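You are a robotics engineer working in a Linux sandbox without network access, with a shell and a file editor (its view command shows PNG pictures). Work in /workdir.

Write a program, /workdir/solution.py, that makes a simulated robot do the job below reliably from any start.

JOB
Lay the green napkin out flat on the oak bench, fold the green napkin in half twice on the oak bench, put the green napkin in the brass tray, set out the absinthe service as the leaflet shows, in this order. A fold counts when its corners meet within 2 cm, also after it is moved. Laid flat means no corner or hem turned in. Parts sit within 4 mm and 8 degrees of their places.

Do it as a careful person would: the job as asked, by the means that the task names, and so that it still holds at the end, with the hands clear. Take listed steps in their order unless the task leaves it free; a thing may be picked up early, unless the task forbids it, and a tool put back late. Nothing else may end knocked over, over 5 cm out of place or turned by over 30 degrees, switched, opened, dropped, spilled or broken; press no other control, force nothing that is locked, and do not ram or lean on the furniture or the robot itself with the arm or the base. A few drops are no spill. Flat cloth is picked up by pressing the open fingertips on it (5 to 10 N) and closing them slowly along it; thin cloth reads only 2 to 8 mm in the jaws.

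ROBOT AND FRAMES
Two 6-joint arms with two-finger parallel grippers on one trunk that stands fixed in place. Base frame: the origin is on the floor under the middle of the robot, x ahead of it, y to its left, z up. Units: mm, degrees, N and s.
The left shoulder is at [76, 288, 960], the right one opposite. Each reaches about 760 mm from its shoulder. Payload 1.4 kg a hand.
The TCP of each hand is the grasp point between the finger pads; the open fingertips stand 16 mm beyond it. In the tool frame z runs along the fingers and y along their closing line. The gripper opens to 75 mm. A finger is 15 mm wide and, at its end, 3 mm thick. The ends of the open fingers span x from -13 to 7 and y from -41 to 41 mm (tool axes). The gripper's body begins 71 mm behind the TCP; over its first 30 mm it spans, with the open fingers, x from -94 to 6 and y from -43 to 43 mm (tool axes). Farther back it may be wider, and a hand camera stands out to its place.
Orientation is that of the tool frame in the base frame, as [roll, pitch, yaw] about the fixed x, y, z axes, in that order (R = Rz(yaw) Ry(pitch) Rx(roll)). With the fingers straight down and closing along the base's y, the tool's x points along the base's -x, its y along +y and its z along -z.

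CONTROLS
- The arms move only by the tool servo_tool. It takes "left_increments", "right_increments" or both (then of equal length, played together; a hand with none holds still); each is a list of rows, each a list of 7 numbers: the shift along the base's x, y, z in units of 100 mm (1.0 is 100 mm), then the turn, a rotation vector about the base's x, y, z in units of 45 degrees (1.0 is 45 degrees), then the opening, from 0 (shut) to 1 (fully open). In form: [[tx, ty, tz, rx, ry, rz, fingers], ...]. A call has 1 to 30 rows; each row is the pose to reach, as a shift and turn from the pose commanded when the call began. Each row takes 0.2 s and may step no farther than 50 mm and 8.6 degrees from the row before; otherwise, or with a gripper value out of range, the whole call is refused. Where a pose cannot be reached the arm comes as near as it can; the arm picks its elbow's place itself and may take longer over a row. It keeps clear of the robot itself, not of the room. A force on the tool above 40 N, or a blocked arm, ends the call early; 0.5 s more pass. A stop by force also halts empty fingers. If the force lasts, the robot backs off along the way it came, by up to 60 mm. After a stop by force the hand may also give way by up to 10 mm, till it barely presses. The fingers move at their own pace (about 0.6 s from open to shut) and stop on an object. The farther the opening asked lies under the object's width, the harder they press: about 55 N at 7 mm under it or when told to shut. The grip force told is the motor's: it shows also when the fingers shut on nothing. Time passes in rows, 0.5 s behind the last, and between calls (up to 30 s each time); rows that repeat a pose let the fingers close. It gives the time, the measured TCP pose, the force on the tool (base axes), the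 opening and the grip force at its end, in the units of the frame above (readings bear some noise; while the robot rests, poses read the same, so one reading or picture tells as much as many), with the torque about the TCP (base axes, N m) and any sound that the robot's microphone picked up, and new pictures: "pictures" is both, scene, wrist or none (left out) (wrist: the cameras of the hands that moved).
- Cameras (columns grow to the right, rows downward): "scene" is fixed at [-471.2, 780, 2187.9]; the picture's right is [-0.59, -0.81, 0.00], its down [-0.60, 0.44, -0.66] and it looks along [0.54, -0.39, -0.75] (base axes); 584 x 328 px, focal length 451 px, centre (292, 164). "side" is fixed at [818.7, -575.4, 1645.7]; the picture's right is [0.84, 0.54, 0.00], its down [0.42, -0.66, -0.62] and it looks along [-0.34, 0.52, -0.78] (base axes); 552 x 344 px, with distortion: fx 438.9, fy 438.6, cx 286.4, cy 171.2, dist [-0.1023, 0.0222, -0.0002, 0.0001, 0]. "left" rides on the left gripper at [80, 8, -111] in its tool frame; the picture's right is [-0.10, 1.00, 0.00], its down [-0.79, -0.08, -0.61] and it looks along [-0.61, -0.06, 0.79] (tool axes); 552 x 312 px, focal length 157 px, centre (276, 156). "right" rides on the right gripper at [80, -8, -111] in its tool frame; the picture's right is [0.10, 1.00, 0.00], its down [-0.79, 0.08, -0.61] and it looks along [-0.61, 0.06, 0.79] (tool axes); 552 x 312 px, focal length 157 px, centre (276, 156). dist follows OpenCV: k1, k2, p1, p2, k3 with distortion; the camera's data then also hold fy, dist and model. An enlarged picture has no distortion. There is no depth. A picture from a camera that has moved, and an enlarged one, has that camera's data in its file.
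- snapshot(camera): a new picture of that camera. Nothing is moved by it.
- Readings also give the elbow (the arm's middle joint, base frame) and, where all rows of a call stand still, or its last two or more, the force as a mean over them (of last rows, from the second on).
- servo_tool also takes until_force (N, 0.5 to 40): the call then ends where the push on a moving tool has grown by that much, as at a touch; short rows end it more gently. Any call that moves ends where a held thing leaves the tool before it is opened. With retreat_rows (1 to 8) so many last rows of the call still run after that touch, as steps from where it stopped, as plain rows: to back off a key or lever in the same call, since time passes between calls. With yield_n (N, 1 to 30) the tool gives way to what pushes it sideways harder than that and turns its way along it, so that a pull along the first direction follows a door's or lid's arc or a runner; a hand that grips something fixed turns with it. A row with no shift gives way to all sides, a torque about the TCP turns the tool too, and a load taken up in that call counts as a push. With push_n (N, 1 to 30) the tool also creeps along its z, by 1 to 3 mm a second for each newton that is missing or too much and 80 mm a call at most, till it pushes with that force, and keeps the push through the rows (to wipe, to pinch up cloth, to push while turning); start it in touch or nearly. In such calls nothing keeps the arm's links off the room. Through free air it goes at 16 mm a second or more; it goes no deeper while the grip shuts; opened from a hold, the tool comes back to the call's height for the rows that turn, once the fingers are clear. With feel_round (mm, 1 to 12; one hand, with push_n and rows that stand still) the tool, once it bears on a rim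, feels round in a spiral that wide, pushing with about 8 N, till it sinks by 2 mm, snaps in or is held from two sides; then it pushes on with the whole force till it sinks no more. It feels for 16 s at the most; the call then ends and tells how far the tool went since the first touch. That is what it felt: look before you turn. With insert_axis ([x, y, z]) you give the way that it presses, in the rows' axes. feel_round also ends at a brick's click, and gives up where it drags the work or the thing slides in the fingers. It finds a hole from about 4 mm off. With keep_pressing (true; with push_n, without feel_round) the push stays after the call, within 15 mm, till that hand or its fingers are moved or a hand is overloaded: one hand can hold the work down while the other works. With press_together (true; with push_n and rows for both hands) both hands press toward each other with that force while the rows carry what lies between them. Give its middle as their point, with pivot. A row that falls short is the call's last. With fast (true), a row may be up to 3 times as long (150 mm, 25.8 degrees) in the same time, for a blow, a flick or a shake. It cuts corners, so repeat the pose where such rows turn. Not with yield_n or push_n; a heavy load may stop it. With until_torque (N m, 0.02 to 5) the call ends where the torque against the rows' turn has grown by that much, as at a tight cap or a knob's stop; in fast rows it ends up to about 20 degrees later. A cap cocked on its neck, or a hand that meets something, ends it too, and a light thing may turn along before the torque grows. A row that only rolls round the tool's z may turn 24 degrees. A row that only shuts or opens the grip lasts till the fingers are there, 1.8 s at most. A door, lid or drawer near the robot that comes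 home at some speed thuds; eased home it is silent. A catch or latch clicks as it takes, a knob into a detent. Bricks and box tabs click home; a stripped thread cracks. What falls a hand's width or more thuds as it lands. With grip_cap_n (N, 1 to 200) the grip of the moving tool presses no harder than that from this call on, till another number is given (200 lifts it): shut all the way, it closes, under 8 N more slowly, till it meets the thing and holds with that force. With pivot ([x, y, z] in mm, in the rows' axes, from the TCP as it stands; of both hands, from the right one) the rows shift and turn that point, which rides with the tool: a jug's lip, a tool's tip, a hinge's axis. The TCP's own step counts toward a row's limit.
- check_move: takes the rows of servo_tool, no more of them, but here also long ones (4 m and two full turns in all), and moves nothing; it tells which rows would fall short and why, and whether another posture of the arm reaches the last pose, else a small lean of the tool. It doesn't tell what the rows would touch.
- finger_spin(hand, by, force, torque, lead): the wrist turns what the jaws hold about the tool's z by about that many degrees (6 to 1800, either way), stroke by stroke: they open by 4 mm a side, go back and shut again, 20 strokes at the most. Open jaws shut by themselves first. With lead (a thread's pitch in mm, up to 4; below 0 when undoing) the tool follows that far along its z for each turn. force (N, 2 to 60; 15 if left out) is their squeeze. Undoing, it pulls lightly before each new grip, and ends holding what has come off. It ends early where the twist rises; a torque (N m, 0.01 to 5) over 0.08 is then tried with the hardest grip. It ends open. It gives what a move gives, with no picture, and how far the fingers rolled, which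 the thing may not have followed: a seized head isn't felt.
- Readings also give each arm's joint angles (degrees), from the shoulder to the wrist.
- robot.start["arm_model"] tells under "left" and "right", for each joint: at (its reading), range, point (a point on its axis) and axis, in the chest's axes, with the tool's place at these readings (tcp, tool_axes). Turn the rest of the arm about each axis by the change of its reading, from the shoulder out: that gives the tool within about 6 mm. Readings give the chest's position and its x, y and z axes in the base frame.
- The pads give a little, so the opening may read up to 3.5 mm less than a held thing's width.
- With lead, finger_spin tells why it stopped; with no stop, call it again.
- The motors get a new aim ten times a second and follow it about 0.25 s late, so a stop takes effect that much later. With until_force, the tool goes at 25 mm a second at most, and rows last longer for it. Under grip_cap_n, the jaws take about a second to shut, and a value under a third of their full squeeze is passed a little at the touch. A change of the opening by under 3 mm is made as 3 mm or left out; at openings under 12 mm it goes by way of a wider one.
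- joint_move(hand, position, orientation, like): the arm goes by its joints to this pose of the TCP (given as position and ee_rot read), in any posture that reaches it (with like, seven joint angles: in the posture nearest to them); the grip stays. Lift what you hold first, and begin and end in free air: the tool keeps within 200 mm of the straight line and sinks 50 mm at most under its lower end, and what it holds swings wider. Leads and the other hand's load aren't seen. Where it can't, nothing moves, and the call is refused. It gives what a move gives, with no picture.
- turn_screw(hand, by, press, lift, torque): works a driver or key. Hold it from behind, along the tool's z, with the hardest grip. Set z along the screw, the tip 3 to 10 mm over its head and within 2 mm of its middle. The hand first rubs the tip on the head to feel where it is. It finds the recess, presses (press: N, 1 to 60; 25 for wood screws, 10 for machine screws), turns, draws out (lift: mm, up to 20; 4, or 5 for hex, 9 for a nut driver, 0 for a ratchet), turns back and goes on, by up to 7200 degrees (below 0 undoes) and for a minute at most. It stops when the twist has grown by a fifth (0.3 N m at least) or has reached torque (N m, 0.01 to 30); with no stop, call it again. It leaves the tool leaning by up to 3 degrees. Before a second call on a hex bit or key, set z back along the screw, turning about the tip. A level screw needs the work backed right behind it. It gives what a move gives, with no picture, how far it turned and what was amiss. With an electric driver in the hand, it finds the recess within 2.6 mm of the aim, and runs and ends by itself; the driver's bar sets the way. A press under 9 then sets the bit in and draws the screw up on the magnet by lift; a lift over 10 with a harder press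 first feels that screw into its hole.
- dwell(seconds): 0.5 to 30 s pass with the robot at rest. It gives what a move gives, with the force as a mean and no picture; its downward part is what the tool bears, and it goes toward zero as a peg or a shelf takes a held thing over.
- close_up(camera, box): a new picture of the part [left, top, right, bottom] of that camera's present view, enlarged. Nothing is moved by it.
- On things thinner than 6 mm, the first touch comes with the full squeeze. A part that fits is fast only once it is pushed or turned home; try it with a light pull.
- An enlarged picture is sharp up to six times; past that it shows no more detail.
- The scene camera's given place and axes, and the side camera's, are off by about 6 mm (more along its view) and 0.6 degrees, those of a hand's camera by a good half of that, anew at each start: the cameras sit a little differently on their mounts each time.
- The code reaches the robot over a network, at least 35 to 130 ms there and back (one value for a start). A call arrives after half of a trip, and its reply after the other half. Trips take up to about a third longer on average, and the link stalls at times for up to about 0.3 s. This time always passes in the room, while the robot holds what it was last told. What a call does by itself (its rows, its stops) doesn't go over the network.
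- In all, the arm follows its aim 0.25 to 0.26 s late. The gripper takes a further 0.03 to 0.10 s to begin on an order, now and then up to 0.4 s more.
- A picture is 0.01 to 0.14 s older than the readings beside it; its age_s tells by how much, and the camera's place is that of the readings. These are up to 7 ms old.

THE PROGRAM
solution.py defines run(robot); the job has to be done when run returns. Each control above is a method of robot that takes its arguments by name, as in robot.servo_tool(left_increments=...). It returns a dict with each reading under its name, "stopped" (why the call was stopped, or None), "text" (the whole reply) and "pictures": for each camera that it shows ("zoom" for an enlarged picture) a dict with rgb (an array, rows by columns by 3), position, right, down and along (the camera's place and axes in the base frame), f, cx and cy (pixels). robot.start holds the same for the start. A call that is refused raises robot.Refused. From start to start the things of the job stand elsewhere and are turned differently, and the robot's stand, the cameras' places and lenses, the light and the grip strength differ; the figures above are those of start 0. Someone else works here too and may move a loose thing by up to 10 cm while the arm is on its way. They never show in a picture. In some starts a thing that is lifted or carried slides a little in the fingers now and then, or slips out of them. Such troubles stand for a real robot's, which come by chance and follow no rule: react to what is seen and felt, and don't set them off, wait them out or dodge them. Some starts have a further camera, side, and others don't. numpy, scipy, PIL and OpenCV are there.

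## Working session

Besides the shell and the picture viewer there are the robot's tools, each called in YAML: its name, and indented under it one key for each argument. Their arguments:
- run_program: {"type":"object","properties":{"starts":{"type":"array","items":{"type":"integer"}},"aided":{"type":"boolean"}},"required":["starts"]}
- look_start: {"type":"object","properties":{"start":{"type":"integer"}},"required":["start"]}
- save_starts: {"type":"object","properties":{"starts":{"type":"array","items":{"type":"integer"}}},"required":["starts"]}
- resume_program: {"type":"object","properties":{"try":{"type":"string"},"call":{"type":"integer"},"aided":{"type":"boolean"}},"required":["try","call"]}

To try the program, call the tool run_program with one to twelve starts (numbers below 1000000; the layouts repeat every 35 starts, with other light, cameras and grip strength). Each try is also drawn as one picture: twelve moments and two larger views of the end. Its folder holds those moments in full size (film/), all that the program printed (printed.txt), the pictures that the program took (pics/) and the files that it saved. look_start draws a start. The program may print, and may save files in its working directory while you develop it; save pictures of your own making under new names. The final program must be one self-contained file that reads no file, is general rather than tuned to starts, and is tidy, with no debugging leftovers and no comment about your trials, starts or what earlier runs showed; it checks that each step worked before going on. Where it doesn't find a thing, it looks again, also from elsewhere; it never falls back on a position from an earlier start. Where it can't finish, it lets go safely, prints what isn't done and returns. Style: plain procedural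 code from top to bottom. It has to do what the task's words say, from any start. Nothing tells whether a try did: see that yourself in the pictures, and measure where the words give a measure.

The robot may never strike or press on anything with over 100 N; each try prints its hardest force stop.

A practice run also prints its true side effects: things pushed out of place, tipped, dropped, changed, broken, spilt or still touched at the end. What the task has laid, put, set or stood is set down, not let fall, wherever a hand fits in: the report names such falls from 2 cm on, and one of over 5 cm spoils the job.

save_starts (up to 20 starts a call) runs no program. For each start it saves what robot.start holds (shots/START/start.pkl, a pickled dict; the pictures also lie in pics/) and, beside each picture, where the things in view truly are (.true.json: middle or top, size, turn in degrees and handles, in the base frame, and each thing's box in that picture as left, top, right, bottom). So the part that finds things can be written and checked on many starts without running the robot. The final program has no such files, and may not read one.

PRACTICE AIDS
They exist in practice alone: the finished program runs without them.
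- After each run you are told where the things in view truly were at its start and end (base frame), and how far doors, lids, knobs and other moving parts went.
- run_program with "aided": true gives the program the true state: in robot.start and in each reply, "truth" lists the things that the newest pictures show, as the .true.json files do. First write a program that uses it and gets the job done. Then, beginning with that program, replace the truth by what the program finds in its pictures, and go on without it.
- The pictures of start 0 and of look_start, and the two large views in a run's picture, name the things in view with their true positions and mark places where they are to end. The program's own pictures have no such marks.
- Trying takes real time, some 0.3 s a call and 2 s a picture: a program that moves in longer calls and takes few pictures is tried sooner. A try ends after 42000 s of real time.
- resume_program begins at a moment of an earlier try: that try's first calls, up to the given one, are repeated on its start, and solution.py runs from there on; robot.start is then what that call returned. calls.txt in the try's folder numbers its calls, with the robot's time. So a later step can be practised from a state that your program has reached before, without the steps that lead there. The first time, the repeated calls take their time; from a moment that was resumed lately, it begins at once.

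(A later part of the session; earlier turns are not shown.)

```bash
cd /workdir/dev; cat src/25_see_cloth* src/30_cloth*
```

```text
# ---------------------------------------------------------------- seeing cloth

NAPKIN = 375.0
BLUNT = 10.0
UNSEEN = 40.0


def shows_cloth(view, points):
    return sample(tones(blur(view["rgb"], 0.7))[..., 1], project(view, points), -1) > JOB["bench"][view["hand"]][1] + 0.33


def signed_distance(mask):
    inside, outside = (cv2.distanceTransform(part.astype(np.uint8), cv2.DIST_L2, 5) for part in (mask, ~mask))
    return np.where(mask, inside - 0.5, 0.5 - outside)


def outline(views, low=(150, -260), high=(800, 700)):
    """The napkin's outline on the bench, a point to a millimetre, counter-clockwise, and how far the views disagree there.

    Where an edge lies flat they agree, but for one from which a fold hides it; where it is not seen twice it counts as UNSEEN.
    """
    grid = level_grid(low, high, 1.0, BENCH + 1)
    green = np.array([ndimage.binary_fill_holes(shows_cloth(view, grid)) for view in views])
    visible = np.array([seen(view, grid) for view in views])
    mask = ndimage.binary_opening((green | ~visible).all(0) & visible.any(0), iterations=2)
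    contours, _ = cv2.findContours(mask.astype(np.uint8), cv2.RETR_EXTERNAL, cv2.CHAIN_APPROX_NONE)
    if not contours or max(map(cv2.contourArea, contours)) < 1500:
        return None
    cells = max(contours, key=cv2.contourArea)[:, 0, ::-1]
    cells = cells[::-1] if cv2.contourArea(cells.astype(np.int32), True) < 0 else cells
    points = ndimage.gaussian_filter1d(grid[tuple(cells.T)], 1.5, axis=0, mode="wrap")
    beyond = np.array([signed_distance(g | ~v)[tuple(cells.T)] for g, v in zip(green, visible)])
    counts = np.array([signed_distance(v)[tuple(cells.T)] for v in visible]) > beyond + 2
    ranked = np.sort(np.where(counts, np.minimum(beyond, 30), 0), 0)
    gaps = np.select([counts.sum(0) > 2, counts.sum(0) > 1], [np.minimum(ranked[-1], 2 * ranked[-2] + 5), ranked[-1]], UNSEEN)
    outward = np.cross(unit(np.roll(points, -5, 0) - np.roll(points, 5, 0)), Z)
    points += outward * ndimage.gaussian_filter1d(np.minimum(ranked.sum(0) / np.maximum(counts.sum(0), 1), 2.5), 4, mode="wrap")[:, None]
    way = np.r_[0, np.cumsum(length(np.diff(points, axis=0)))]
    table = np.stack([np.interp(np.arange(way[-1]), way, column) for column in np.c_[points, gaps].T], 1)
    return table[:, :3], table[:, 3]


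def area(points):
    return cv2.contourArea(points[:, :2].astype(np.float32))


def fit_line(points):
    """The middle of these points, their direction from first to last, and how far they stray from that line."""
    middle = points.mean(0)
    way = np.linalg.svd(points - middle, full_matrices=False)[2][0]
    return middle, way * np.sign(way @ (points[-1] - points[0])), np.cross(way, points - middle)[:, 2].std()


def crossing(one, other):
    (a, u), (b, v) = one[:2], other[:2]
    return a + u * np.cross(b - a, v)[2] / np.cross(u, v)[2]


def farthest(points, way):
    """The tip of an outline towards this heading, with what its rounding has taken off."""
    return points[np.argmax(points @ along(way))] + 2 * along(way)


def flat_corners(shape):
    """The right-angled corners of an outline, the flattest first.

    Each has its tip, the heading of its bisector, a fault that is small for a true corner, whether its tip is whole,
    and by how much a pinch is to be turned from the bisector, away from a hem that soon runs into a fold.
    """
    points, gaps = shape
    count = len(points)
    before, after = unit(points - np.roll(points, 25, 0)), unit(np.roll(points, -25, 0) - points)
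    bend = np.degrees(np.arctan2(np.cross(before, after)[:, 2], (before * after).sum(1)))
    corners = []
    for k in np.nonzero((bend > 45) & (bend == ndimage.maximum_filter1d(bend, 51, mode="wrap")))[0]:
        sides = [(k + way * np.arange(min(300, count // 2))) % count for way in (1, -1)]
        lines = [fit_line(points[side[10:60]]) for side in sides]
        angle = np.degrees(np.arccos(lines[0][1] @ lines[1][1]))
        if not 50 < angle < 130:
            continue
        tip = crossing(*lines)
        runs = [np.argmax(np.r_[(abs(np.cross(line[1], points[side] - line[0])[:, 2]) > 4 + 0.08 * np.arange(len(side)))[20:] | (gaps[side] > 12)[20:], True]) + 20
                for side, line in zip(sides, lines)]
        raised = [np.median(gaps[side[:60]]) for side in sides]
        fault = abs(angle - 90) / 8 + max(raised) / 2.5 + (lines[0][2] + lines[1][2]) / 2 + length(points[k] - tip) / 8 + max(0, 80 - min(runs)) / 20
        inward, sharp = heading(lines[0][1] + lines[1][1]), abs(angle - 90) < 25 and length(points - tip).min() < 11
        corners.append(dict(tip=farthest(points[length(points - tip) < 30], inward + 180) if sharp else tip, inward=inward, fault=fault, sharp=sharp,
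                            askew=np.clip(runs[0] - runs[1], -36, 36) * (min(runs) < 100)))
    return sorted(corners, key=lambda corner: corner["fault"])


def corner_at(shape, point):
    """The flat corner at this point of an outline, or else the blunt end that stands for it."""
    near = shape[0][length(shape[0] - point) < 110]
    inward = heading(near.mean(0) - point)
    blunt = dict(tip=point + 8 * along(inward), inward=inward, fault=BLUNT, sharp=False, askew=0)
    return next((corner for corner in flat_corners(shape) if (corner["sharp"] or corner["fault"] < BLUNT) and length(corner["tip"] - point) < 30), blunt)


def bounding_corners(shape):
    """The corners of the least rectangle round an outline, counter-clockwise."""
    box = cv2.boxPoints(cv2.minAreaRect(shape[0][:, :2].astype(np.float32)))
    return np.array([at_height(point, BENCH + 1) for point in (box if cv2.contourArea(box, True) > 0 else box[::-1])])


def four_corners(shape):
    """The corners of an outline that is nearly a rectangle, counter-clockwise."""
    tips = [corner["tip"] for corner in flat_corners(shape)]
    return np.array([min([tip for tip in tips if length(tip - corner) < 35] or [corner], key=lambda tip: length(tip - corner))
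                     for corner in bounding_corners(shape)])


def edge_distance(view, point, way, asides, near, far):
    """How far from a point the cloth's straight edge lies that way, judged on lines so far to its left; NaN if it is not seen."""
    steps = np.arange(near, far, 0.5)
    points = at_height(point, BENCH + 1) + np.asarray(asides)[:, None, None] * np.cross(Z, way) + steps[:, None] * way
    green, visible = shows_cloth(view, points), seen(view, points)
    edges = ndimage.binary_erosion(visible, np.ones((1, 9)))[:, 1:] & green[:, :-1] & ~ndimage.binary_closing(green, np.ones((1, 7)))[:, 1:]
    found = edges.any(1)
    if found.sum() < 4:
        return np.nan
    return theilslopes(steps[edges.argmax(1)][found], np.asarray(asides)[found], method="joint")[1]


# ---------------------------------------------------------------- handling cloth

def stances(plans):
    """Tool axes for each hand, with level fingertips, and their cost.

    A plan is the place on the bench, the headings allowed for the closing line, the best one first,
    and a place that the hand is to get to later with the turn about the upright that it will have made there.
    """
    options = {hand: ([arm["aim"][1]], np.zeros(1), balls(hand, *arm["aim"])[None]) for hand, arm in ARM.items()}
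    for hand, (place, lines, later, spin) in plans.items():
        choices = [(touching(place, axes, 0), axes, abs(lean) / 2 + abs(wrap(line - lines[0], 180)))
                   for line in lines for quarter in (90, -90) for lean in range(-36, 37, 6)
                   for axes in [pointing(line + quarter, lean)]]
        costs = np.array([cost + strain(hand, *pose, alone=True) + max(0, abs(yaw_of(hand, pose) + spin - heading(later - SHOULDER[hand])) - 105)
                          for *pose, cost in choices])
        best = np.argsort(costs)[:40]
        options[hand] = [choices[k][1] for k in best], costs[best], np.array([balls(hand, *choices[k][:2]) for k in best])
    (one, one_cost, a), (other, other_cost, b) = options.values()
    costs = one_cost[:, None] + other_cost + 3 * np.maximum(0, 15 - room_between(a[:, None], b))
    i, j = np.unravel_index(costs.argmin(), costs.shape)
    return dict(zip(options, (one[i], other[j]))), costs[i, j]


def touching(place, axes, opening):
    """The tool's place at which its fingertips, their middle over `place`, meet the bench."""
    tips = np.array([[x, y, 16] for x in (-9, 5) for y in (-opening / 2, opening / 2)]) @ axes.T
    return at_height(place - tips[tips[:, 2] < tips[:, 2].min() + 4].mean(0) * [1, 1, 0], BENCH - tips[:, 2].min())


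def set_down(poses, force, margin=6):
    """Lowers the fingertips from over these poses onto the bench, anew where they land aside, and presses them on it."""
    aims, astray = {hand: place for hand, (place, _) in poses.items()}, list(poses)
    for _ in range(3):
        glide({hand: (aims[hand] + 15 * Z, poses[hand][1]) for hand in astray}, free=False)
        raise_by(astray, -12, 5, free=False)
        misses = {hand: (tool(hand)[0] - poses[hand][0]) * [1, 1, 0] for hand in astray}
        astray = [hand for hand, miss in misses.items() if abs(miss @ poses[hand][1][:, 1]) > margin]
        if not astray:
            break
        for hand in astray:
            aims[hand] = aims[hand] - 0.7 * misses[hand]
    raise_by(poses, -3, push=-force * Z, free=False)


def work_fingers(ways, opening):
    """Slowly opens or shuts the pressed fingers, while each hand goes its way along the bench. The last 13 mm go in one step."""
    goals = {hand: (ARM[hand]["aim"][0] + way, ARM[hand]["aim"][1]) for hand, way in ways.items()}
    for _ in range(3):
        count = 1 + int(max(abs(ARM[hand]["opening"] - opening) for hand in ways) / 5)
        paths = {hand: [joints(hand, *pose) for pose in line(ARM[hand]["aim"], goals[hand], 35, count)] for hand in ways}
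        grips = {hand: np.linspace(ARM[hand]["grip"], opening, count + 1)[1:] for hand in ways}
        reply = send({hand: orders_for(hand, path) for hand, path in paths.items()},
                     {hand: np.where(grip < 13, 13 * (opening > 0), grip) for hand, grip in grips.items()})
        if not reply["stopped"]:
            break
    for hand in ways:
        ARM[hand]["aim"] = goals[hand]


def ease_off(hands, height):
    raise_by(hands, 2, push=0 * Z, free=False)
    raise_by(hands, height - 2, free=False)


def grip_ruck(hands):
    """Lifts the fingertips off the bench and grips the cloth between them, gently at first, then hard, and notes how thick it is."""
    ease_off(hands, 4)
    for cap in (6, 20, 200):
        for hand in hands:
            ARM[hand]["thickness"] = ARM[hand]["opening"]
        set_fingers(list(hands), 0, grip_cap_n=cap)
    for hand in [hand for hand in hands if ARM[hand]["opening"] > 5 and JOB["reply"][hand + "_gripper_force"] < 35]:
        log('   snap', hand, ARM[hand]['opening'])  #dev
        set_fingers(hand, ARM[hand]["opening"] + 5)
        set_fingers(hand, 0)
    raise_by(hands, 8, free=False)


def pinch(grips, width=50, force=3.5):
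    """Pinches up the cloth with one hand or both: the inner finger pins it and the outer one sweeps it up.

    A grip is the place between the open fingertips and the tool's axes.
    """
    poses = {hand: (touching(place, axes, width), axes) for hand, (place, axes) in grips.items()}
    travel({hand: raised(hand, pose, BENCH + 100) for hand, pose in poses.items()}, grip=width)
    for extra in (0, 3):
        set_down(poses, force + extra)
        work_fingers({hand: ARM[hand]["inner"] * axes[:, 1] * (width - 15) / 2 * JOB.get('sweep', 1) for hand, (_, axes) in poses.items()}, 15)
        jaws(poses, 'ruck')  #dev
        grip_ruck(poses)
        poses = {hand: pose for hand, pose in poses.items() if not holds(hand)}
        if not poses:
            break
        set_fingers(list(poses), width)
    raise_by(grips, 20, free=False)
    return not poses


def fingertips(hand):
    place, axes = tool(hand)
    return place + axes @ [-2, 0, 16]


def span():
    return length(tool("left")[0] - tool("right")[0])


def holds(hand):
    return 0.5 < ARM[hand]["opening"] < 20 and JOB["reply"][hand + "_gripper_force"] > 6


def course(start, stops):
    """The hands' poses on the way through stops, each giving every hand a place and the axes wished for, and the highest cost on it."""
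    wished, poses, worst = start, [start], 0
    for stop in stops:
        count = max(1 + int(max(length(stop[hand][0] - wished[hand][0]) / 80, length(turn_of(stop[hand][1] @ wished[hand][1].T)) / 30)) for hand in stop)
        for wishes in zip(*(line(wished[hand], stop[hand], 0, count) for hand in stop)):
            found, cost = easiest(dict(zip(stop, wishes)), poses[-1])
            poses, worst = poses + [found], max(worst, cost)
        wished = stop
    return poses, worst


def carry(stops, step=30):
    """Takes the hands together through stops, each giving every hand a place and the axes wished for."""
    poses, cost = course({hand: ARM[hand]["aim"] for hand in stops[0]}, stops)
    log('   carry cost', round(cost, 1)) if cost > 10 else None  #dev
    paths = {hand: [] for hand in stops[0]}
    for start, end in zip(poses, poses[1:]):
        count = max(len(line(start[hand], end[hand], step)) for hand in paths)
        for hand in paths:
            paths[hand] += line(start[hand], end[hand], step, count)
    return follow(paths, free=False)


def note_hold(hand, axes, inward):
    """Keeps in mind which finger is on the side of the cloth's body, which lies towards this heading, and how far askew it stands."""
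    ARM[hand]["inner"] = np.sign(axes[:, 1] @ along(inward))
    ARM[hand]["askew"] = wrap(heading(axes[:, 1]) - inward, 180)


def facing(hand, way):
    """Upright axes at which the body of the held cloth lies towards this heading, as far as the wrist turns."""
    return pointing(np.clip(yaw_of(hand) + wrap(way + ARM[hand]["askew"] - 90 * ARM[hand]["inner"] - yaw_of(hand)), -120, 120))


def pair(x, z, apart, way=90):
    """A stop for both hands side by side over the lane, the cloth's body turned so far from straight ahead towards the other hand."""
    return {hand: (np.array([x, JOB["lane"] + side * apart / 2, z]), facing(hand, -side * way)) for hand, side in SIDE.items()}


def stretch(x, z, apart, most=500):
    """Draws the hands apart till the cloth is taut between them. Returns its length there."""
    for apart in np.arange(apart + 25, most + 25, 25):
        carry([pair(x, z, apart, 70)])
        if apart - span() > 10:
            break
    return span()


def inside(corner, least):
    """The first spot on a corner's bisector, at least so far from its tip, at which there is room for a finger."""
    spots, posts = corner["tip"] + np.outer(least + np.arange(0, 90, 5), along(corner["inward"])), np.array(JOB["posts"])
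    free = (spots[:, 0] > max(JOB["front"] + 12, 222)) & ((cdist(spots[:, :2], posts[:, :2]) - posts[:, 2]).min(1) > 20)
    return spots[free.argmax()]
< truncated lines 292-396 >
..., z, min(span(), 300) if len(hands) == 2 else 100) for x, z in ((330, 1000), (540, 790))]
        carry([{hand: stop[hand] for hand in hands} for stop in stops])
        set_fingers(hands, 60)
        raise_by(hands, 70)


def lay_out(back):
    """Stretches the napkin between two neighbouring corners and lays it out, trailing to the far side (`back` 1) or the near one (-1).

    Its hem meets the bench at a shallow slope, so that it is swept out and not tucked under; so do the held corners, the other way.
    """
    carry([pair(400, 1000, 240, 70), pair(400, 1130, 240, 70)])
    apart = stretch(400, 1130, 230) - 6
    spy(f'taut {apart:.0f}', (400, JOB['lane'], 900), 330)  #dev
    if not all(map(holds, SIDE)):
        return put_down()
    start = np.clip(JOB["front"] + 455, 640, 655) if back > 0 else max(JOB["front"] + 20, 215)
    carry([pair(start - back * way, z, apart - narrow, 90 - back * spin) for way, z, narrow, spin in
           ((0, 1110, 0, 20), (15, 1075, 0, 20), (115, 1032, 0, 25), (310, 815, 0, 45), (262, 768, 50, 45), (320, 765, 0, 45))], 20)
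    spy('swept', (420, JOB['lane'], 760), 290)  #dev
    let_go({hand: ARM[hand]["aim"][0] for hand in SIDE})


def trailing_corner(hand, middle, half, way, fits):
    """The corner of the napkin that this hand sees round there and whose tip fits, else its end that way; None if there is neither."""
    views, corner = [], None
    for count in (3, 2):
        views += inspect(hand, square_round(middle, half), count)
        shape = outline(views)
        ends = [point for point in shape[0] if fits(point)] if shape else []
        if not ends:
            half += 70
            continue
        log('   corners', [(c['tip'][:2].round().tolist(), round(c['inward']), round(float(c['fault']), 1)) for c in flat_corners(shape)[:4]])  #dev
        corner = next((corner for corner in flat_corners(shape) if corner["fault"] < 7 and fits(corner["tip"])), corner_at(shape, farthest(np.array(ends), way)))
        if corner["fault"] < 6:
            break
        middle, half = corner["tip"] + 30 * along(corner["inward"]), 90
    return corner


def take_layer(hand, corner, way=45):
    """Pinches the napkin at a corner. Returns how many layers the hand got; of more than one it lets go again."""
    if not take_corners({hand: corner}, way):
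        return 0
    if ARM[hand]["opening"] < 2.35 and not 2.45 < ARM[hand]["thickness"] < 5:
        return 1
    say('doubled', hand, end=' ')  #dev
    let_go({hand: ARM[hand]["aim"][0]})
    return 2


def beside(corner, side):
    """A place near a corner, to be pinched like one, that lies off the napkin's diagonal and so far in that only the top layer comes up."""
    return dict(corner, tip=corner["tip"] + 58 * along(corner["inward"] + 45 * side) + 30 * along(corner["inward"]), askew=0)


def take_trailing(hand, corner):
    """Pinches one layer of the napkin at a corner, which is looked at anew if the hand comes up empty. Returns the number of layers and the corner."""
    layers = take_layer(hand, corner) if corner else 0
    if corner and not layers:
        tip = corner["tip"]
        corner = trailing_corner(hand, tip, 110, corner["inward"] + 180, lambda point: length(point - tip) < 110)
        layers = take_layer(hand, corner) if corner else 0
    return layers, corner


def take_heap(shape, side):
    """Takes the crumpled napkin into the left hand by its end towards the heading `side`, by its upper folds alone if that can be."""
    middle = shape[0].mean(0)
    end = shape[0][np.argmax((shape[0] - middle) @ along(side))]
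    inward = heading(middle - end)
    place = end + 30 * along(inward)
    axes = stances({"left": (place, inward + np.array([0, 20, -20]), place, 0)})[0]["left"]
    note_hold("left", axes, inward)
    travel({"left": (touching(place, axes, 50) + 110 * Z, axes)}, grip=50)
    for farther, height in ((0, 15), (12, 12), (4, 7)):
        move("left", *(touching(place + farther * along(inward), axes, 50) + up * Z for up in (55, height)), step=20, grip=50, free=False)
        set_fingers("left", 0, rows=2)
        log('   bite', ARM['left']['opening'], holds('left'))  #dev
        raise_by(["left"], 40)
        if holds("left"):
            return True
    return pinch({"left": (place + 15 * along(inward), axes)}, 60, 4)


def trail_out(foot, path):
    """Takes the left hand over the napkin's foot and on to the left, by a path of ways and heights. Returns the corner that trails, or None."""
    axes = facing("left", -90)
    stand_back("right")
    carry([{"left": (at_height(foot + way * Y, z), turn(-25 * X * (z < 950)) @ axes)} for way, z in path], 25)
    spy('dragged', (400, JOB['lane'] + 50, 780), 290); mark('dragged')  #dev
    if not holds("left"):
        return None
    return trailing_corner("right", foot + 70 * Y, 140, -90, lambda tip: tip[1] < min(fingertips("left")[1] - 190, 150))


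def take_first_corner(shape, side, first):
    """Draws the napkin out with the left hand, till it ends in a corner that the right hand can take. Tells whether it did.

    The left hand takes it beside the corner `first` or another flat one, or else by its end towards the heading `side`.
    A tight heap is first drawn out low, so that its undermost corner stays flat.
    """
    heap = area(shape[0]) < 0.21 * NAPKIN ** 2
    corners = [first] if first else [corner for corner in flat_corners(shape)[:3] if corner["fault"] < 5 and not heap]
    places = [place for way in (1, -1) for corner in corners for place in [beside(corner, way)] if corner_grips({"left": place}, 90)[1] < 60]
    stand_back("right")
    if not (any(take_layer("left", place, 90) == 1 for place in places[:2]) or take_heap(shape, side)):
        return False
    low = shape[0][shape[0][:, 1].argmin()] - 30 * X, ((150, 1000), (340, 890))
    high = np.array([380, min(JOB["lane"] - 140, 0), 0]), ((190, 1000), (140, 1220), (0, 1220), (15, 1165), (145, 1100), (350, 880))
    heap = heap and not JOB.get('high')  #dev
    for trail in [low] * heap + [high, high]:
        corner = trail_out(*trail)
        if not holds("left"):
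            return False
        if corner and (corner["fault"] < 7 or corner["sharp"]) and take_trailing("right", corner)[0] == 1:
            return True
    return take_trailing("right", corner)[0] == 1


def take_second_corner():
    """Stretches the napkin between the hands and lays it down, so that it ends in a corner next to the right hand's. Tells whether the left hand got that."""
    carry([pair(380, 1080, 280)])
    apart = stretch(380, 1080, 280) - 15
    nap(f'taut {apart:.0f}')  #dev
    if not all(map(holds, SIDE)):
        return False
    near = max(JOB["front"] + 80, 255)
    carry([pair(near + way, z, apart) for way, z in ((0, 1080), (10, 1035), (140, 970), (295, 790))], 25)
    set_fingers("left", 60)
    raise_by(["left"], 90)
    spy('triangle', (420, JOB['lane'], 760), 290); mark('triangle')  #dev
    layers, corner = take_trailing("left", trailing_corner("left", (near + 70, JOB["lane"] - 50), 150, 180,
                                                           lambda tip: tip[0] < near + 200 and 170 < length(tip - fingertips("right")) < 350))
    if layers > 1:
        take_corners({"left": dict(corner, tip=corner["tip"] + 50 * along(corner["inward"]))})
    return all(map(holds, SIDE))


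def flat_pairs(shape):
    """Neighbouring corners for the two hands, each pair with the side to which the cloth lies from them and with its fault."""
    corners, pairs = [corner for corner in flat_corners(shape) if corner["fault"] < 6.5], []
    if area(shape[0]) > 0.78 * NAPKIN ** 2:
        corners += [end for end in napkin_ends(shape) if end["sharp"] or length(bounding_corners(shape) - end["tip"]).min() < 50]
    for left, right in ((left, right) for left in corners for right in corners):
        hem = left["tip"] - right["tip"]
        back = np.sign(along(left["inward"])[0])
        if (280 < length(hem) < NAPKIN + 15 and abs(heading(hem) - 90) < 40 and abs(wrap(left["inward"] - heading(hem) + 180 - 45 * back)) < 30
                and abs(wrap(right["inward"] - heading(hem) + 45 * back)) < 30):
            cost = corner_grips({"left": left, "right": right}, 90 - 45 * back)[1]
            pairs += [({"left": left, "right": right}, back, max(left["fault"], right["fault"]) + cost / 25)] if cost < 150 else []
    return pairs


def dragging(hand, spots):
    """The easiest tool axes for the shut fingertips on and over these spots of the bench, and their cost."""
    out = heading(spots[0] - SHOULDER[hand])
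    options = [(pointing(out + spin, lean, out + aside), lean / 2 + abs(spin) / 20)
               for spin in range(-105, 106, 35) for lean in (0, 12, 22, 32, 40, 46) for aside in (0, -35, 35)[:1 + lean]]
    costs = [cost + max(strain(hand, touching(spot, axes, 0) + up * Z, axes, alone=True) for spot in spots for up in (0, 50)) for axes, cost in options]
    return options[np.argmin(costs)][0], min(costs)


def press_on(spots, ways, backs):
    """Comes down from behind these spots of the napkin and presses the shut fingers on them, ready to go their ways. Tells whether the arms can."""
    found = {hand: dragging(hand, [spots[hand], spots[hand] + backs[hand], spots[hand] + ways[hand]]) for hand in SIDE}
    axes = {hand: axes for hand, (axes, _) in found.items()}
    log('   stroke', *[f"{found[h][1]:.0f} {ways[h][:2].round()} " + desc(h, at_height(spots[h], 751), axes[h]) for h in axes])  #dev
    places = {hand: touching(spots[hand], axes[hand], 0) for hand in SIDE}
    if max(cost for _, cost in found.values()) > 90 or clearance({hand: (places[hand] + backs[hand], axes[hand]) for hand in SIDE}) < 0:
        return False
    travel({hand: (places[hand] + backs[hand] + 60 * Z, axes[hand]) for hand in SIDE}, grip=0)
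    glide({hand: (places[hand] + backs[hand] + 12 * Z, axes[hand]) for hand in SIDE}, free=False)
    glide({hand: (places[hand] + 5 * Z, axes[hand]) for hand in SIDE}, 10, free=False)
    raise_by(SIDE, -5, push=-3 * Z, free=False)
    return True


def stroke(corners, goals):
    """Draws two opposite corners or hems of the napkin to their goals, and no farther apart: a hard pull would raise a ridge.

    Tells whether the arms could get at them.
    """
    ways = {hand: (goals[hand] - corners[hand]["tip"]) * [1, 1, 0] for hand in SIDE}
    backs = {hand: 25 * along(corner["inward"]) for hand, corner in corners.items()}
    if not any(press_on({hand: inside(corner, deeper + (20 if corner["sharp"] else 35)) for hand, corner in corners.items()}, ways, backs)
               for deeper in (0, 25, 50)):
        return False
    way = unit(goals["left"] - goals["right"])
    wanted = length(tool("left")[0] + ways["left"] - tool("right")[0] - ways["right"])
    shift(ways, 7, free=False)
    lack = np.inf
    while 2 < wanted - span() < 0.45 * lack:
        lack = min(wanted - span(), 25)
        shift({hand: side * lack / 2 * way for hand, side in SIDE.items()}, 4, free=False)
        log('   pulled', round(lack), round(wanted - span()))  #dev
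    ease_off(SIDE, 50)
    return True


def square_for(tips, middle):
    """Where the napkin's four corners are to be: as near to these tips as can be with its middle about there."""
    bearings = np.array([-135, -45, 45, 135])
    spin = np.clip(np.mean(wrap(heading((tips - tips.mean(0)).T) - bearings)), -3, 3)
    return np.clip(tips.mean(0), middle - (0, 8, 0), middle + (18, 12, 0)) + NAPKIN / 2 ** 0.5 * along(bearings + spin)


def smooth_out(shape, middle):
    """Draws the ridges out of the open napkin and the napkin to about this middle, by its diagonals and its hems. Returns its outline.

    A diagonal is left alone if one of its corners is turned in; such a corner looks blunt, or the pull on it narrows the napkin.
    """
    done, spoilt = [], set()
    for count, least in enumerate((0.66, 0.72, 0.8, 0.86, 0.92, 0.96, 0.96)):
        ends = napkin_ends(shape)
        tips = np.array([end["tip"] for end in ends])
        goals = square_for(tips, middle)
        lacks = {pair: NAPKIN * 2 ** 0.5 - length(tips[pair[0]] - tips[pair[1]]) for pair in ((2, 0), (3, 1))}
        log('   lacks', np.round(list(lacks.values())), [int(e['sharp']) for e in ends], length(goals - tips).round())  #dev
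        if area(shape[0]) < least * NAPKIN ** 2 or lies_flat(shape) and max(lacks.values()) < 4 + count and length(goals - tips).max() < 20:
            break
        spoilt |= {pair for pair in done[-1:] if done.count(pair) > 1 and lacks.get(pair, 0) > 12 and sum(lacks.values()) > 50}
        whole = [pair for pair in lacks if pair not in spoilt and all(ends[k]["sharp"] for k in pair)]
        whole.sort(key=lambda pair: 4 * done[-2:].count(pair) ** 2 - lacks[pair] - length(goals - tips)[list(pair)].max() / 4)
        options = [(pair, {hand: ends[k] for hand, k in zip(SIDE, pair)}, dict(zip(SIDE, goals[list(pair)])))
                   for pair in whole if len(whole) == 2 or pair not in done[-1:]]
        hems = dict(zip(SIDE, dents(shape, tips)[2::-2]))
        if len(whole) == 2 and len(done) % 3 == 2 and max(hem["fault"] for hem in hems.values()) >= BLUNT:
            options.insert(0, (None, hems, {hand: hem["tip"] - hem["fault"] * along(hem["inward"]) for hand, hem in hems.items()}))
        for pair, corners, places in options:
            if stroke(corners, places):
                break
        else:
            break
        corners_(spy('stroked', (420, JOB['lane'], 760), 290)); say(JOB['robot'].truth['green napkin']['lies_open'], end=' ')  #dev
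        shape, done = find_napkin(middle, 210), done + [pair]
    return shape


def spread_napkin(shape, first=None):
    """Lays the napkin of this outline out flat in the lane, by the corner `first` if one is given. Returns its outline then."""
    middle, used = np.array([max(JOB["front"] + 215, 430), JOB["lane"], BENCH]), []
    for side in (60, 90, 40, 110, 60, 90, 40, 110, None):
        shape = smooth_out(shape, middle)
        if lies_flat(shape):
            return shape
        if time.time() - T0 > JOB['limit']: side = None  #dev
        if side is None:
            raise Unfinished("the napkin does not lie flat")
        corners, back, _ = min(flat_pairs(shape), key=lambda option: option[2] + 3 * used.count(option[1]), default=(None, 1, 0))
        if area(shape[0]) < 0.56 * NAPKIN ** 2 and (first or len(used) > 1):
            corners, back = None, 1
        used = used + [back] if corners else [1]
        log('== pass', side, 'pair' if corners else 'heap', back, _)  #dev
        if take_corners(corners, 90 - 45 * back) if corners else take_first_corner(shape, side, first) and take_second_corner():
            lay_out(back)
        else:
            put_down()
        t = spy('free', (420, JOB['lane'], 760), 290); corners_(t); mark('free'); say('pair' if corners else 'heap', back, JOB['robot'].truth['green napkin']['lies_open'], end=' ')  #dev
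        shape, first = find_napkin(middle, 220), None
```

```bash
cd /workdir/dev; cat src/35_fold* src/60_run*
```

```text
# ---------------------------------------------------------------- folding

def crease_ends(corners, inside):
    """The spots for both hands, a little inside the middles of the napkin's left and right hems."""
    middles = (corners + np.roll(corners, 1, 0)) / 2
    first = np.argmax(middles[:, 1])
    way = unit(middles[first] - middles[first - 2])
    return {"left": middles[first] - inside * way, "right": middles[first - 2] + inside * way}


def hem_distances(hand, spot, across):
    """How far this hand's camera shows the far hem, the near hem and its own side's hem to be from a spot at the crease's end."""
    view, inward, asides = look(hand), -SIDE[hand] * across, np.arange(40, 130, 4)
    ends = [edge_distance(view, spot, way * np.cross(across, Z), -way * SIDE[hand] * asides, 100, 240) for way in (1, -1)]
    log('   hems', hand, np.round(ends, 1))  #dev
    return *ends, edge_distance(view, spot, -inward, np.r_[-asides, asides], -25, 50)


def take_crease(corners):
    """Pinches the flat napkin at both ends of its middle line. Returns how much cloth hangs from each hand, or None if they have no hold."""
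    inside = 16
    spots = crease_ends(corners, inside)
    across = unit(spots["left"] - spots["right"])
    ahead = np.cross(across, Z)
    axes = {hand: min((pointing(heading(across), lean) for lean in range(-30, 31, 6)),
                      key=lambda axes: strain(hand, at_height(spot + 8 * SIDE[hand] * across, BENCH + 12), axes, alone=True) + 100 * (1 + axes[2, 2]))
            for hand, spot in spots.items()}
    travel({hand: (at_height(spots[hand], BENCH + 85), axes[hand]) for hand in SIDE}, grip=50)
    t0 = nap('before')  #dev
    for hand, side in SIDE.items():
        far, near, edge = hem_distances(hand, spots[hand], across)
        if np.isnan(far + near + edge):
            return None
        spots[hand] = spots[hand] + (far - near) / 2 * ahead + (edge - inside) * side * across
    astray = list(SIDE)
    for last in (False, False, True):
        set_down({hand: (touching(spots[hand], axes[hand], 50), axes[hand]) for hand in astray}, 4, 2.5)
        errors = {hand: np.nan_to_num(np.subtract(*hem_distances(hand, fingertips(hand), across)[:2])) / 2 for hand in astray}
        say('set', [int(2 * e) for e in errors.values()], end=' ')  #dev
        astray = [hand for hand, error in errors.items() if abs(error) > 2.7]
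        if last or not astray:
            break
        spots.update({hand: fingertips(hand) + errors[hand] * ahead for hand in astray})
        ease_off(astray, 12)
    work_fingers({hand: 0 * Z for hand in SIDE}, 15)
    hanging = {hand: np.nan_to_num(np.mean(hem_distances(hand, fingertips(hand), across)[:2]), nan=168) - 7 for hand in SIDE}
    grip_ruck(SIDE)
    log('   moved', ((nap('pinched') - t0) @ ahead).round(), [ARM[h]['opening'] for h in SIDE]); JOB['hanging'] = hanging; mark('pinched')  #dev
    if all(map(holds, SIDE)):
        return hanging
    set_down({hand: (ARM[hand]["aim"][0] - 12 * Z, axes[hand]) for hand in SIDE}, 3)
    work_fingers({hand: 0 * Z for hand in SIDE}, 60)
    ease_off(SIDE, 20)
    return None


def trailing(crease, tilt):
    """Tool axes that close across a crease of this heading, their tips tilted towards its right."""
    return turn(-tilt * along(crease)) @ pointing(crease)


def lay_over(hanging):
    """The first fold: lifts the napkin by its middle line and lays both halves down together, their hems to the far side.

    The hems meet the bench at a very shallow slope, so that even curled corners are swept out.
    """
    hang, half = np.mean(list(hanging.values())), span() / 2
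    lifted = {hand: (at_height(ARM[hand]["aim"][0], BENCH + 49 + hang), ARM[hand]["aim"][1]) for hand in SIDE}
    steps = (635, hang + 21, 10), (630, hang + 7, 10), (530, hang - 8, 10), (465, hang - 30, 10), (400, hang - 75, 20), (501 - hang, 20, 30), (486 - hang, 12, 30)
    stops = [lifted] + [{hand: (np.array([x, JOB["lane"] + 15 + side * half, BENCH + 16 + height]), trailing(90, tilt)) for hand, side in SIDE.items()}
                        for x, height, tilt in steps]
    carry(stops[:2], 20); stops = stops[2:]; t = nap('hung'); log('   hang', round(hang), [(fingertips(h)[2] - t[length(t - fingertips(h)) < 250, 2]).round() for h in SIDE])  #dev
    carry(stops, 20)


def leave_crease(hand):
    shift({hand: 6 * Z}, grip=46, free=False)
    shift({hand: 35 * Z - 40 * X}, 12, free=False)
    raise_by([hand], 80)


def mismatch(middle):
    """By what angle round the middle the upper corners are short of the lower ones, and how much farther out they are; None if they can't be told apart."""
    shape = outline(inspect("right", square_round(middle + (190, -160, 0), 100), 2, 20, 290))
    if shape is None:
        return None
    upper, lower = (at_height(farthest(shape[0], way) - middle, 0) for way in (-12, -74))
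    say('mis', round(heading(upper) - heading(lower), 1), round(length(upper) - length(lower)), end='; '); log('   tips', (upper + middle)[:2], (lower + middle)[:2]); show('left', 'roll'); nap('rolling')  #dev
    return (heading(upper) - heading(lower), length(upper) - length(lower)) if 12 < length(upper - lower) < 130 else None


def roll_over(hanging):
    """The second fold: the left hand swings its end of the crease low round the middle, till the corners that trail after it meet the others.

    Tells whether the hand kept its hold.
    """
    start, end = ARM["left"]["aim"][0], ARM["right"]["aim"][0]
    middle = (start + end) / 2 + (np.mean(list(hanging.values())) - 164) * X
    first, angle, radius = heading(start - middle), 165, length(end - middle) + 8

    def stop(angle, height, radius):
        return {"left": (middle + np.sqrt(radius ** 2 - height ** 2) * along(first - angle) + height * Z, trailing(90 - angle, np.interp(angle, [0, 45], [30, -35])))}

    stops = [stop(now, np.interp(now, [0, 25, 135, angle], [0, 40, 40, 16]), np.interp(now, [0, angle], [length(start - middle), radius]))
             for now in np.linspace(0, angle, 17)[1:]]
    carry(stops[:6], 15)
    leave_crease("right")
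    stand_back("right")
    carry(stops[6:], 15)
    mark('rolling')  #dev
    short = 183 - angle
    for left, height in ((8, 12), (0, 6)):
        short, out = mismatch(middle) or (short, 0)
        change = np.clip(-1.2 * out, -18, 18) * (abs(out) > 3)
        carry([stop(angle + share * (short - left), height + up, radius + share ** 0.3 * change) for share, up in ((0.5, 8 + abs(change)), (1, 0))], 8)
        angle, radius, short = angle + short - left, radius + change, left
    held = holds("left")
    stand_back("right")
    show('left', 'rolled'); mark('rolled')  #dev
    leave_crease("left")
    return held


def is_quarter(shape):
    """Tells whether this outline is that of the napkin folded twice with its corners together."""
    corners = bounding_corners(shape)
    sides, short = length(corners - np.roll(corners, 1, 0))[:2], cdist(corners, shape[0]).min(1)
    log('   quarter?', sides.round(), short.round(), round(area(shape[0]) / sides.prod(), 3)); say('box', sides.astype(int), int(short.max()), end='; ')  #dev
    return sides.min() > NAPKIN / 2 - 9 and sides.max() < NAPKIN / 2 + 18 and short.max() < 18


def fold_twice(shape):
    """Folds the flat napkin in half twice. Returns its outline then."""
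    hanging = take_crease(four_corners(shape))
    if hanging:
        lay_over(hanging)
        t = spy('strip'); say('strip', length(t - np.roll(t, 1, 0)).astype(int), end='; '); JOB['hanging'] = hanging; mark('strip')  #dev
    if hanging and all(map(holds, SIDE)) and roll_over(hanging):
        say('fold', spread(spy('quarter', (400, JOB['lane'] - 60, 750), 180)), end='; '); mark('quarter')  #dev
        return find_napkin(np.array([402, JOB["lane"] - 78, BENCH]), 130)
    set_fingers(list(SIDE), 60)
    raise_by(SIDE, 60)
    return find_napkin(np.array([420, JOB["lane"], BENCH]), 220)


def fold_napkin(heap):
    """Lays the napkin, which lies round there, out flat and folds it, anew if its corners do not meet. Returns its outline."""
    shape, first = find_napkin(heap, 160), None
    for _ in range(4):
        if _ and area(shape[0]) < 0.56 * NAPKIN ** 2 and not JOB.get('refold'): return shape  #dev
        shape = spread_napkin(shape, first)
        JOB['shape'] = shape; mark('flat'); say('FLAT', end='; ')  #dev
        shape = fold_twice(shape)
        if is_quarter(shape):
            return shape
        first = napkin_ends(shape)[1] if area(shape[0]) < 0.56 * NAPKIN ** 2 else None
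    raise Unfinished("the napkin's corners do not meet")


# ---------------------------------------------------------------- the tray

def see_tray(near):
    """The tray's middle and heading, seen by the left hand from over this place, or from elsewhere."""
    for middle, half in ((near, 190), (near, 280), (np.array([400, 420, BENCH]), 330)):
        middle, yaw, score = find_tray(inspect("left", square_round(middle, half), 2, 18, 2.1 * half))
        log('   tray', middle.round(), yaw, round(score, 2))  #dev
        if score > 0.3:
            return middle, yaw
    raise Unfinished("the tray is not to be seen")


def rim_posts(middle, yaw):
    edge = np.linspace(-1, 1, 8)
    return [(*(middle + 120 * (i * along(yaw) + j * along(yaw + 90)))[:2], 8, TRAY_RIM) for i in edge for j in edge if max(abs(i), abs(j)) == 1]


def slide_tray(goal):
    """Draws the tray along the bench to the goal, with the shut fingers hooked behind its wall."""
    for margin in (20, 20, 25, 30, 40, None):
        middle, yaw = JOB["tray"]
        way = (goal - middle) * [1, 1, 0]
        if length(way) < (margin or 45):
            return
        if not margin:
            raise Unfinished("the tray does not slide")
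        normal = along(yaw + 90 * round((heading(way) - yaw) / 90))
        wall = at_height(middle, 765) + 113 * normal + np.cross(Z, normal) * np.clip(113 * np.cross(normal, way)[2] / (normal @ way), -90, 90)
        axes = min((pointing(heading(normal) + spin, lean) for spin in (90, -90) for lean in (0, -12, 12, -24, 24)),
                   key=lambda axes: sum(strain("left", spot, axes) for spot in (wall, wall + way)) + 100 * (1 + axes[2, 2]))
        travel({"left": (wall - 13 * normal + 90 * Z, axes)}, grip=0)
        raise_by(["left"], -90, 20)
        move("left", wall + way + 9 * unit(way), step=12, free=False)
        show('left', 'slid')  #dev
        shift({"left": 8 * Z - 12 * unit(way)}, 10, free=False)
        raise_by(["left"], 90)
        JOB["tray"] = see_tray(goal)


def parking_place(middle, yaw):
    """Where the tray is out of the lane and clear of the other things."""
    y = max(middle[1], JOB["lane"] + 228 + 120 * abs(along(yaw)).sum())
    posts = np.array(JOB["posts"])
    for x in np.arange(max(middle[0], JOB["front"] + 170), max(JOB["front"] + 110, 320), -10):
        if (cdist(np.array(rim_posts(np.array([x, y, 0]), yaw))[:, :2], posts[:, :2]) - posts[:, 2]).min() > 15:
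            break
    return np.array([x, y, TRAY_RIM])


def take_closed_corner(tip, inward):
    """Pins the folded napkin inside its closed corner with one finger and sweeps the corner up against it with the other."""
    width = 44
    spot = tip + (30 - width / 2) * along(inward)
    axes = turn(4 * along(inward - 90)) @ stances({"left": (spot, [inward], JOB["tray"][0], -20)})[0]["left"]
    pose = touching(spot, axes, 0) + 2 * Z, axes
    travel({"left": (pose[0] + 80 * Z, axes)}, grip=width)
    set_down({"left": pose}, 4, 3)
    work_fingers({"left": (width - 15) / 2 * along(inward)}, 15)
    grip_ruck(["left"])
    return holds("left")


def trailed(path, bearing):
    """The headings that the towed napkin's diagonal takes at the points of this path."""
    bearings = []
    for step in np.diff(path, axis=0):
        bearing += np.degrees(np.sin(np.radians(heading(step) - bearing)) * length(step) / 125)
        bearings.append(bearing)
    return np.array(bearings)


def tow(bearing, middle, yaw):
    """Draws the folded napkin, low and by the corner that the left hand holds, over the rim and square into the tray."""
    place, axes = ARM["left"]["aim"]
    arrival = 105 + wrap(yaw + 45 - 105, 90)
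    start, end = at_height(place, 0), at_height(middle, 0) + 103 * along(arrival)
    shares = np.linspace(0, 1, 25)[:, None]
    paths = [(1 - shares) ** 2 * start + 2 * shares * (1 - shares) * (end - 0.5 * length(end - start) * along(arrival + lead)) + shares ** 2 * end
             for lead in range(-60, 61, 2)]
    path = min(paths, key=lambda path: abs(trailed(path, bearing)[-1] - arrival))
    heights = np.interp(np.arange(1, 25), [0, 3, 20, 24], [16, 45, 45, 18])
    log('   tow', arrival, trailed(path, bearing)[::4].round(), path[::4, :2].round().tolist())  #dev
    carry([{"left": (at_height(point, BENCH + 16 + height), turn((now - bearing) * Z) @ axes)}
           for point, height, now in zip(path[1:], heights, trailed(path, bearing))][2::3], 14)
    return arrival


def tuck_in(corners, middle, yaw):
    """Presses the shut fingers on that corner of the folded napkin which lies farthest out of the tray, and draws it in."""
    sides = along(np.array([yaw, yaw + 90]))
    offsets = (corners - middle) @ sides.T
    offset = offsets[abs(offsets).max(1).argmax()]
    spot = next(spot for spot in np.linspace(offset, offsets.mean(0), 20)[4:] if abs(spot).max() < 95)
    spot, way = at_height(middle, BENCH) + spot @ sides, (np.sign(offset) * NAPKIN / 4 - offset) @ sides
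    axes = dragging("left", [spot, spot + way])[0]
    travel({"left": (touching(spot, axes, 0) + 70 * Z, axes)}, grip=0)
    raise_by(["left"], -58, 15, free=False)
    raise_by(["left"], -6, push=-3 * Z, free=False)
    shift({"left": 0.85 * way}, 7, free=False)
    ease_off(["left"], 70)


def put_in_tray(shape):
    """Takes the folded napkin into the tray and sees that it lies inside it."""
    bearing = 135
    stand_back("right")
    for _ in range(5):
        JOB["tray"] = middle, yaw = see_tray(JOB["tray"][0])
        corners = four_corners(shape)
        near, reach = corners.mean(0), abs((shape[0] - middle) @ along(np.array([yaw, yaw + 90])).T).max()
        log('   in tray?', round(reach)); is_quarter(shape) if _ else None  #dev
        if reach < TRAY[0] / 2:
            return
        if length(near - middle) < 75:
            tuck_in(corners, middle, yaw)
        else:
            tip = corners[np.argmax(corners @ along(bearing))]
            bearing = heading(tip - near)
            if take_closed_corner(tip, bearing + 180):
                mark('took')  #dev
                bearing = tow(bearing, middle, yaw)
            set_fingers("left", 40)
            shift({"left": 25 * Z + 10 * along(bearing)}, 12, free=False)
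            raise_by(["left"], 90)
            near = fingertips("left") - 110 * along(bearing)
        say('tow', spread(spy('tray', middle, 180)), end='; '); mark('towed')  #dev
        shape = outline(inspect("left", square_round(near, 170), 2, 20, 380)) or find_napkin(np.array([400, JOB["lane"] + 100, BENCH]), 260)
    raise Unfinished("the napkin is not wholly in the tray")


# ---------------------------------------------------------------- the job

def get_bearings():
    """Calibrates the arms and notes where the things on the bench are."""
    views = calibrate()
    learn_bench(views)
    for v, w in zip(views, VIEWS): w['play'] = v['play']  #dev
    heap, own = outline(views, high=(800, 500)), [view for view in views if view["hand"] == "right"]
    JOB.update(front=front_edge(views), others=pale_posts(views), things={}, seated=[], blocked=[], tray=find_tray(views)[:2],
               heap=heap[0].mean(0) if heap else at_height(SHOULDER["left"] + 350 * X, BENCH))
    note("board", find_board(own)[0])
    stand_back("left")
    take_stock(own)


def make_room():
    """Chooses the lane in which the napkin is handled and slides the tray out of it."""
    JOB["lane"] = max(JOB["things"]["board"][0][1] + 373, JOB["things"]["plank"][0][1] + 355)
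    stand_back(*SIDE)
    JOB["home"] = JOB["tray"] = see_tray(JOB["tray"][0])
    slide_tray(parking_place(*JOB["home"]))


def stow_napkin():
    make_room()
    mark('parked')  #dev
    put_in_tray(fold_napkin(JOB["heap"]))


def return_tray():
    if "home" in JOB:
        JOB["tray"] = see_tray(JOB["tray"][0])
        slide_tray(JOB["home"][0])


def set_out_service():
    for name in SEATS:
        set_out(name)


def withdraw():
    """Lowers whatever is still held till it is borne, lets go of it and takes the hands out of the way."""
    for hand, arm in ARM.items():
        if arm["opening"] > 0.5 and JOB["reply"][hand + "_gripper_force"] > 6:
            raise_by([hand], min(-1, BENCH + 30 - arm["aim"][0][2]), 10, free=False, until_force=12)
            set_fingers(hand, min(FULL_OPENING, arm["opening"] + 20))
        raise_by([hand], max(1, HIGH - arm["aim"][0][2]), grip_cap_n=200)
    stand_back(*SIDE)


def attempt(step, what):
    """Takes a step of the job and says so if it fails. Tells whether it is done."""
    try:
        step()
        return True
    except (Unfinished, JOB["robot"].Refused) as trouble:
        print(f"Not done: {what} ({trouble}).")
        return False


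def run(robot):
    wake(robot)
    if not attempt(get_bearings, "the whole job"):
        return
    for step, what in ((clear_bench, "clearing the bench"), (stow_napkin, "spreading, folding and putting away the napkin"),
                       (return_tray, "sliding the tray back"), (set_out_service, "setting out the service")):
        attempt(step, what)
        attempt(withdraw, "taking the hands out of the way")
```

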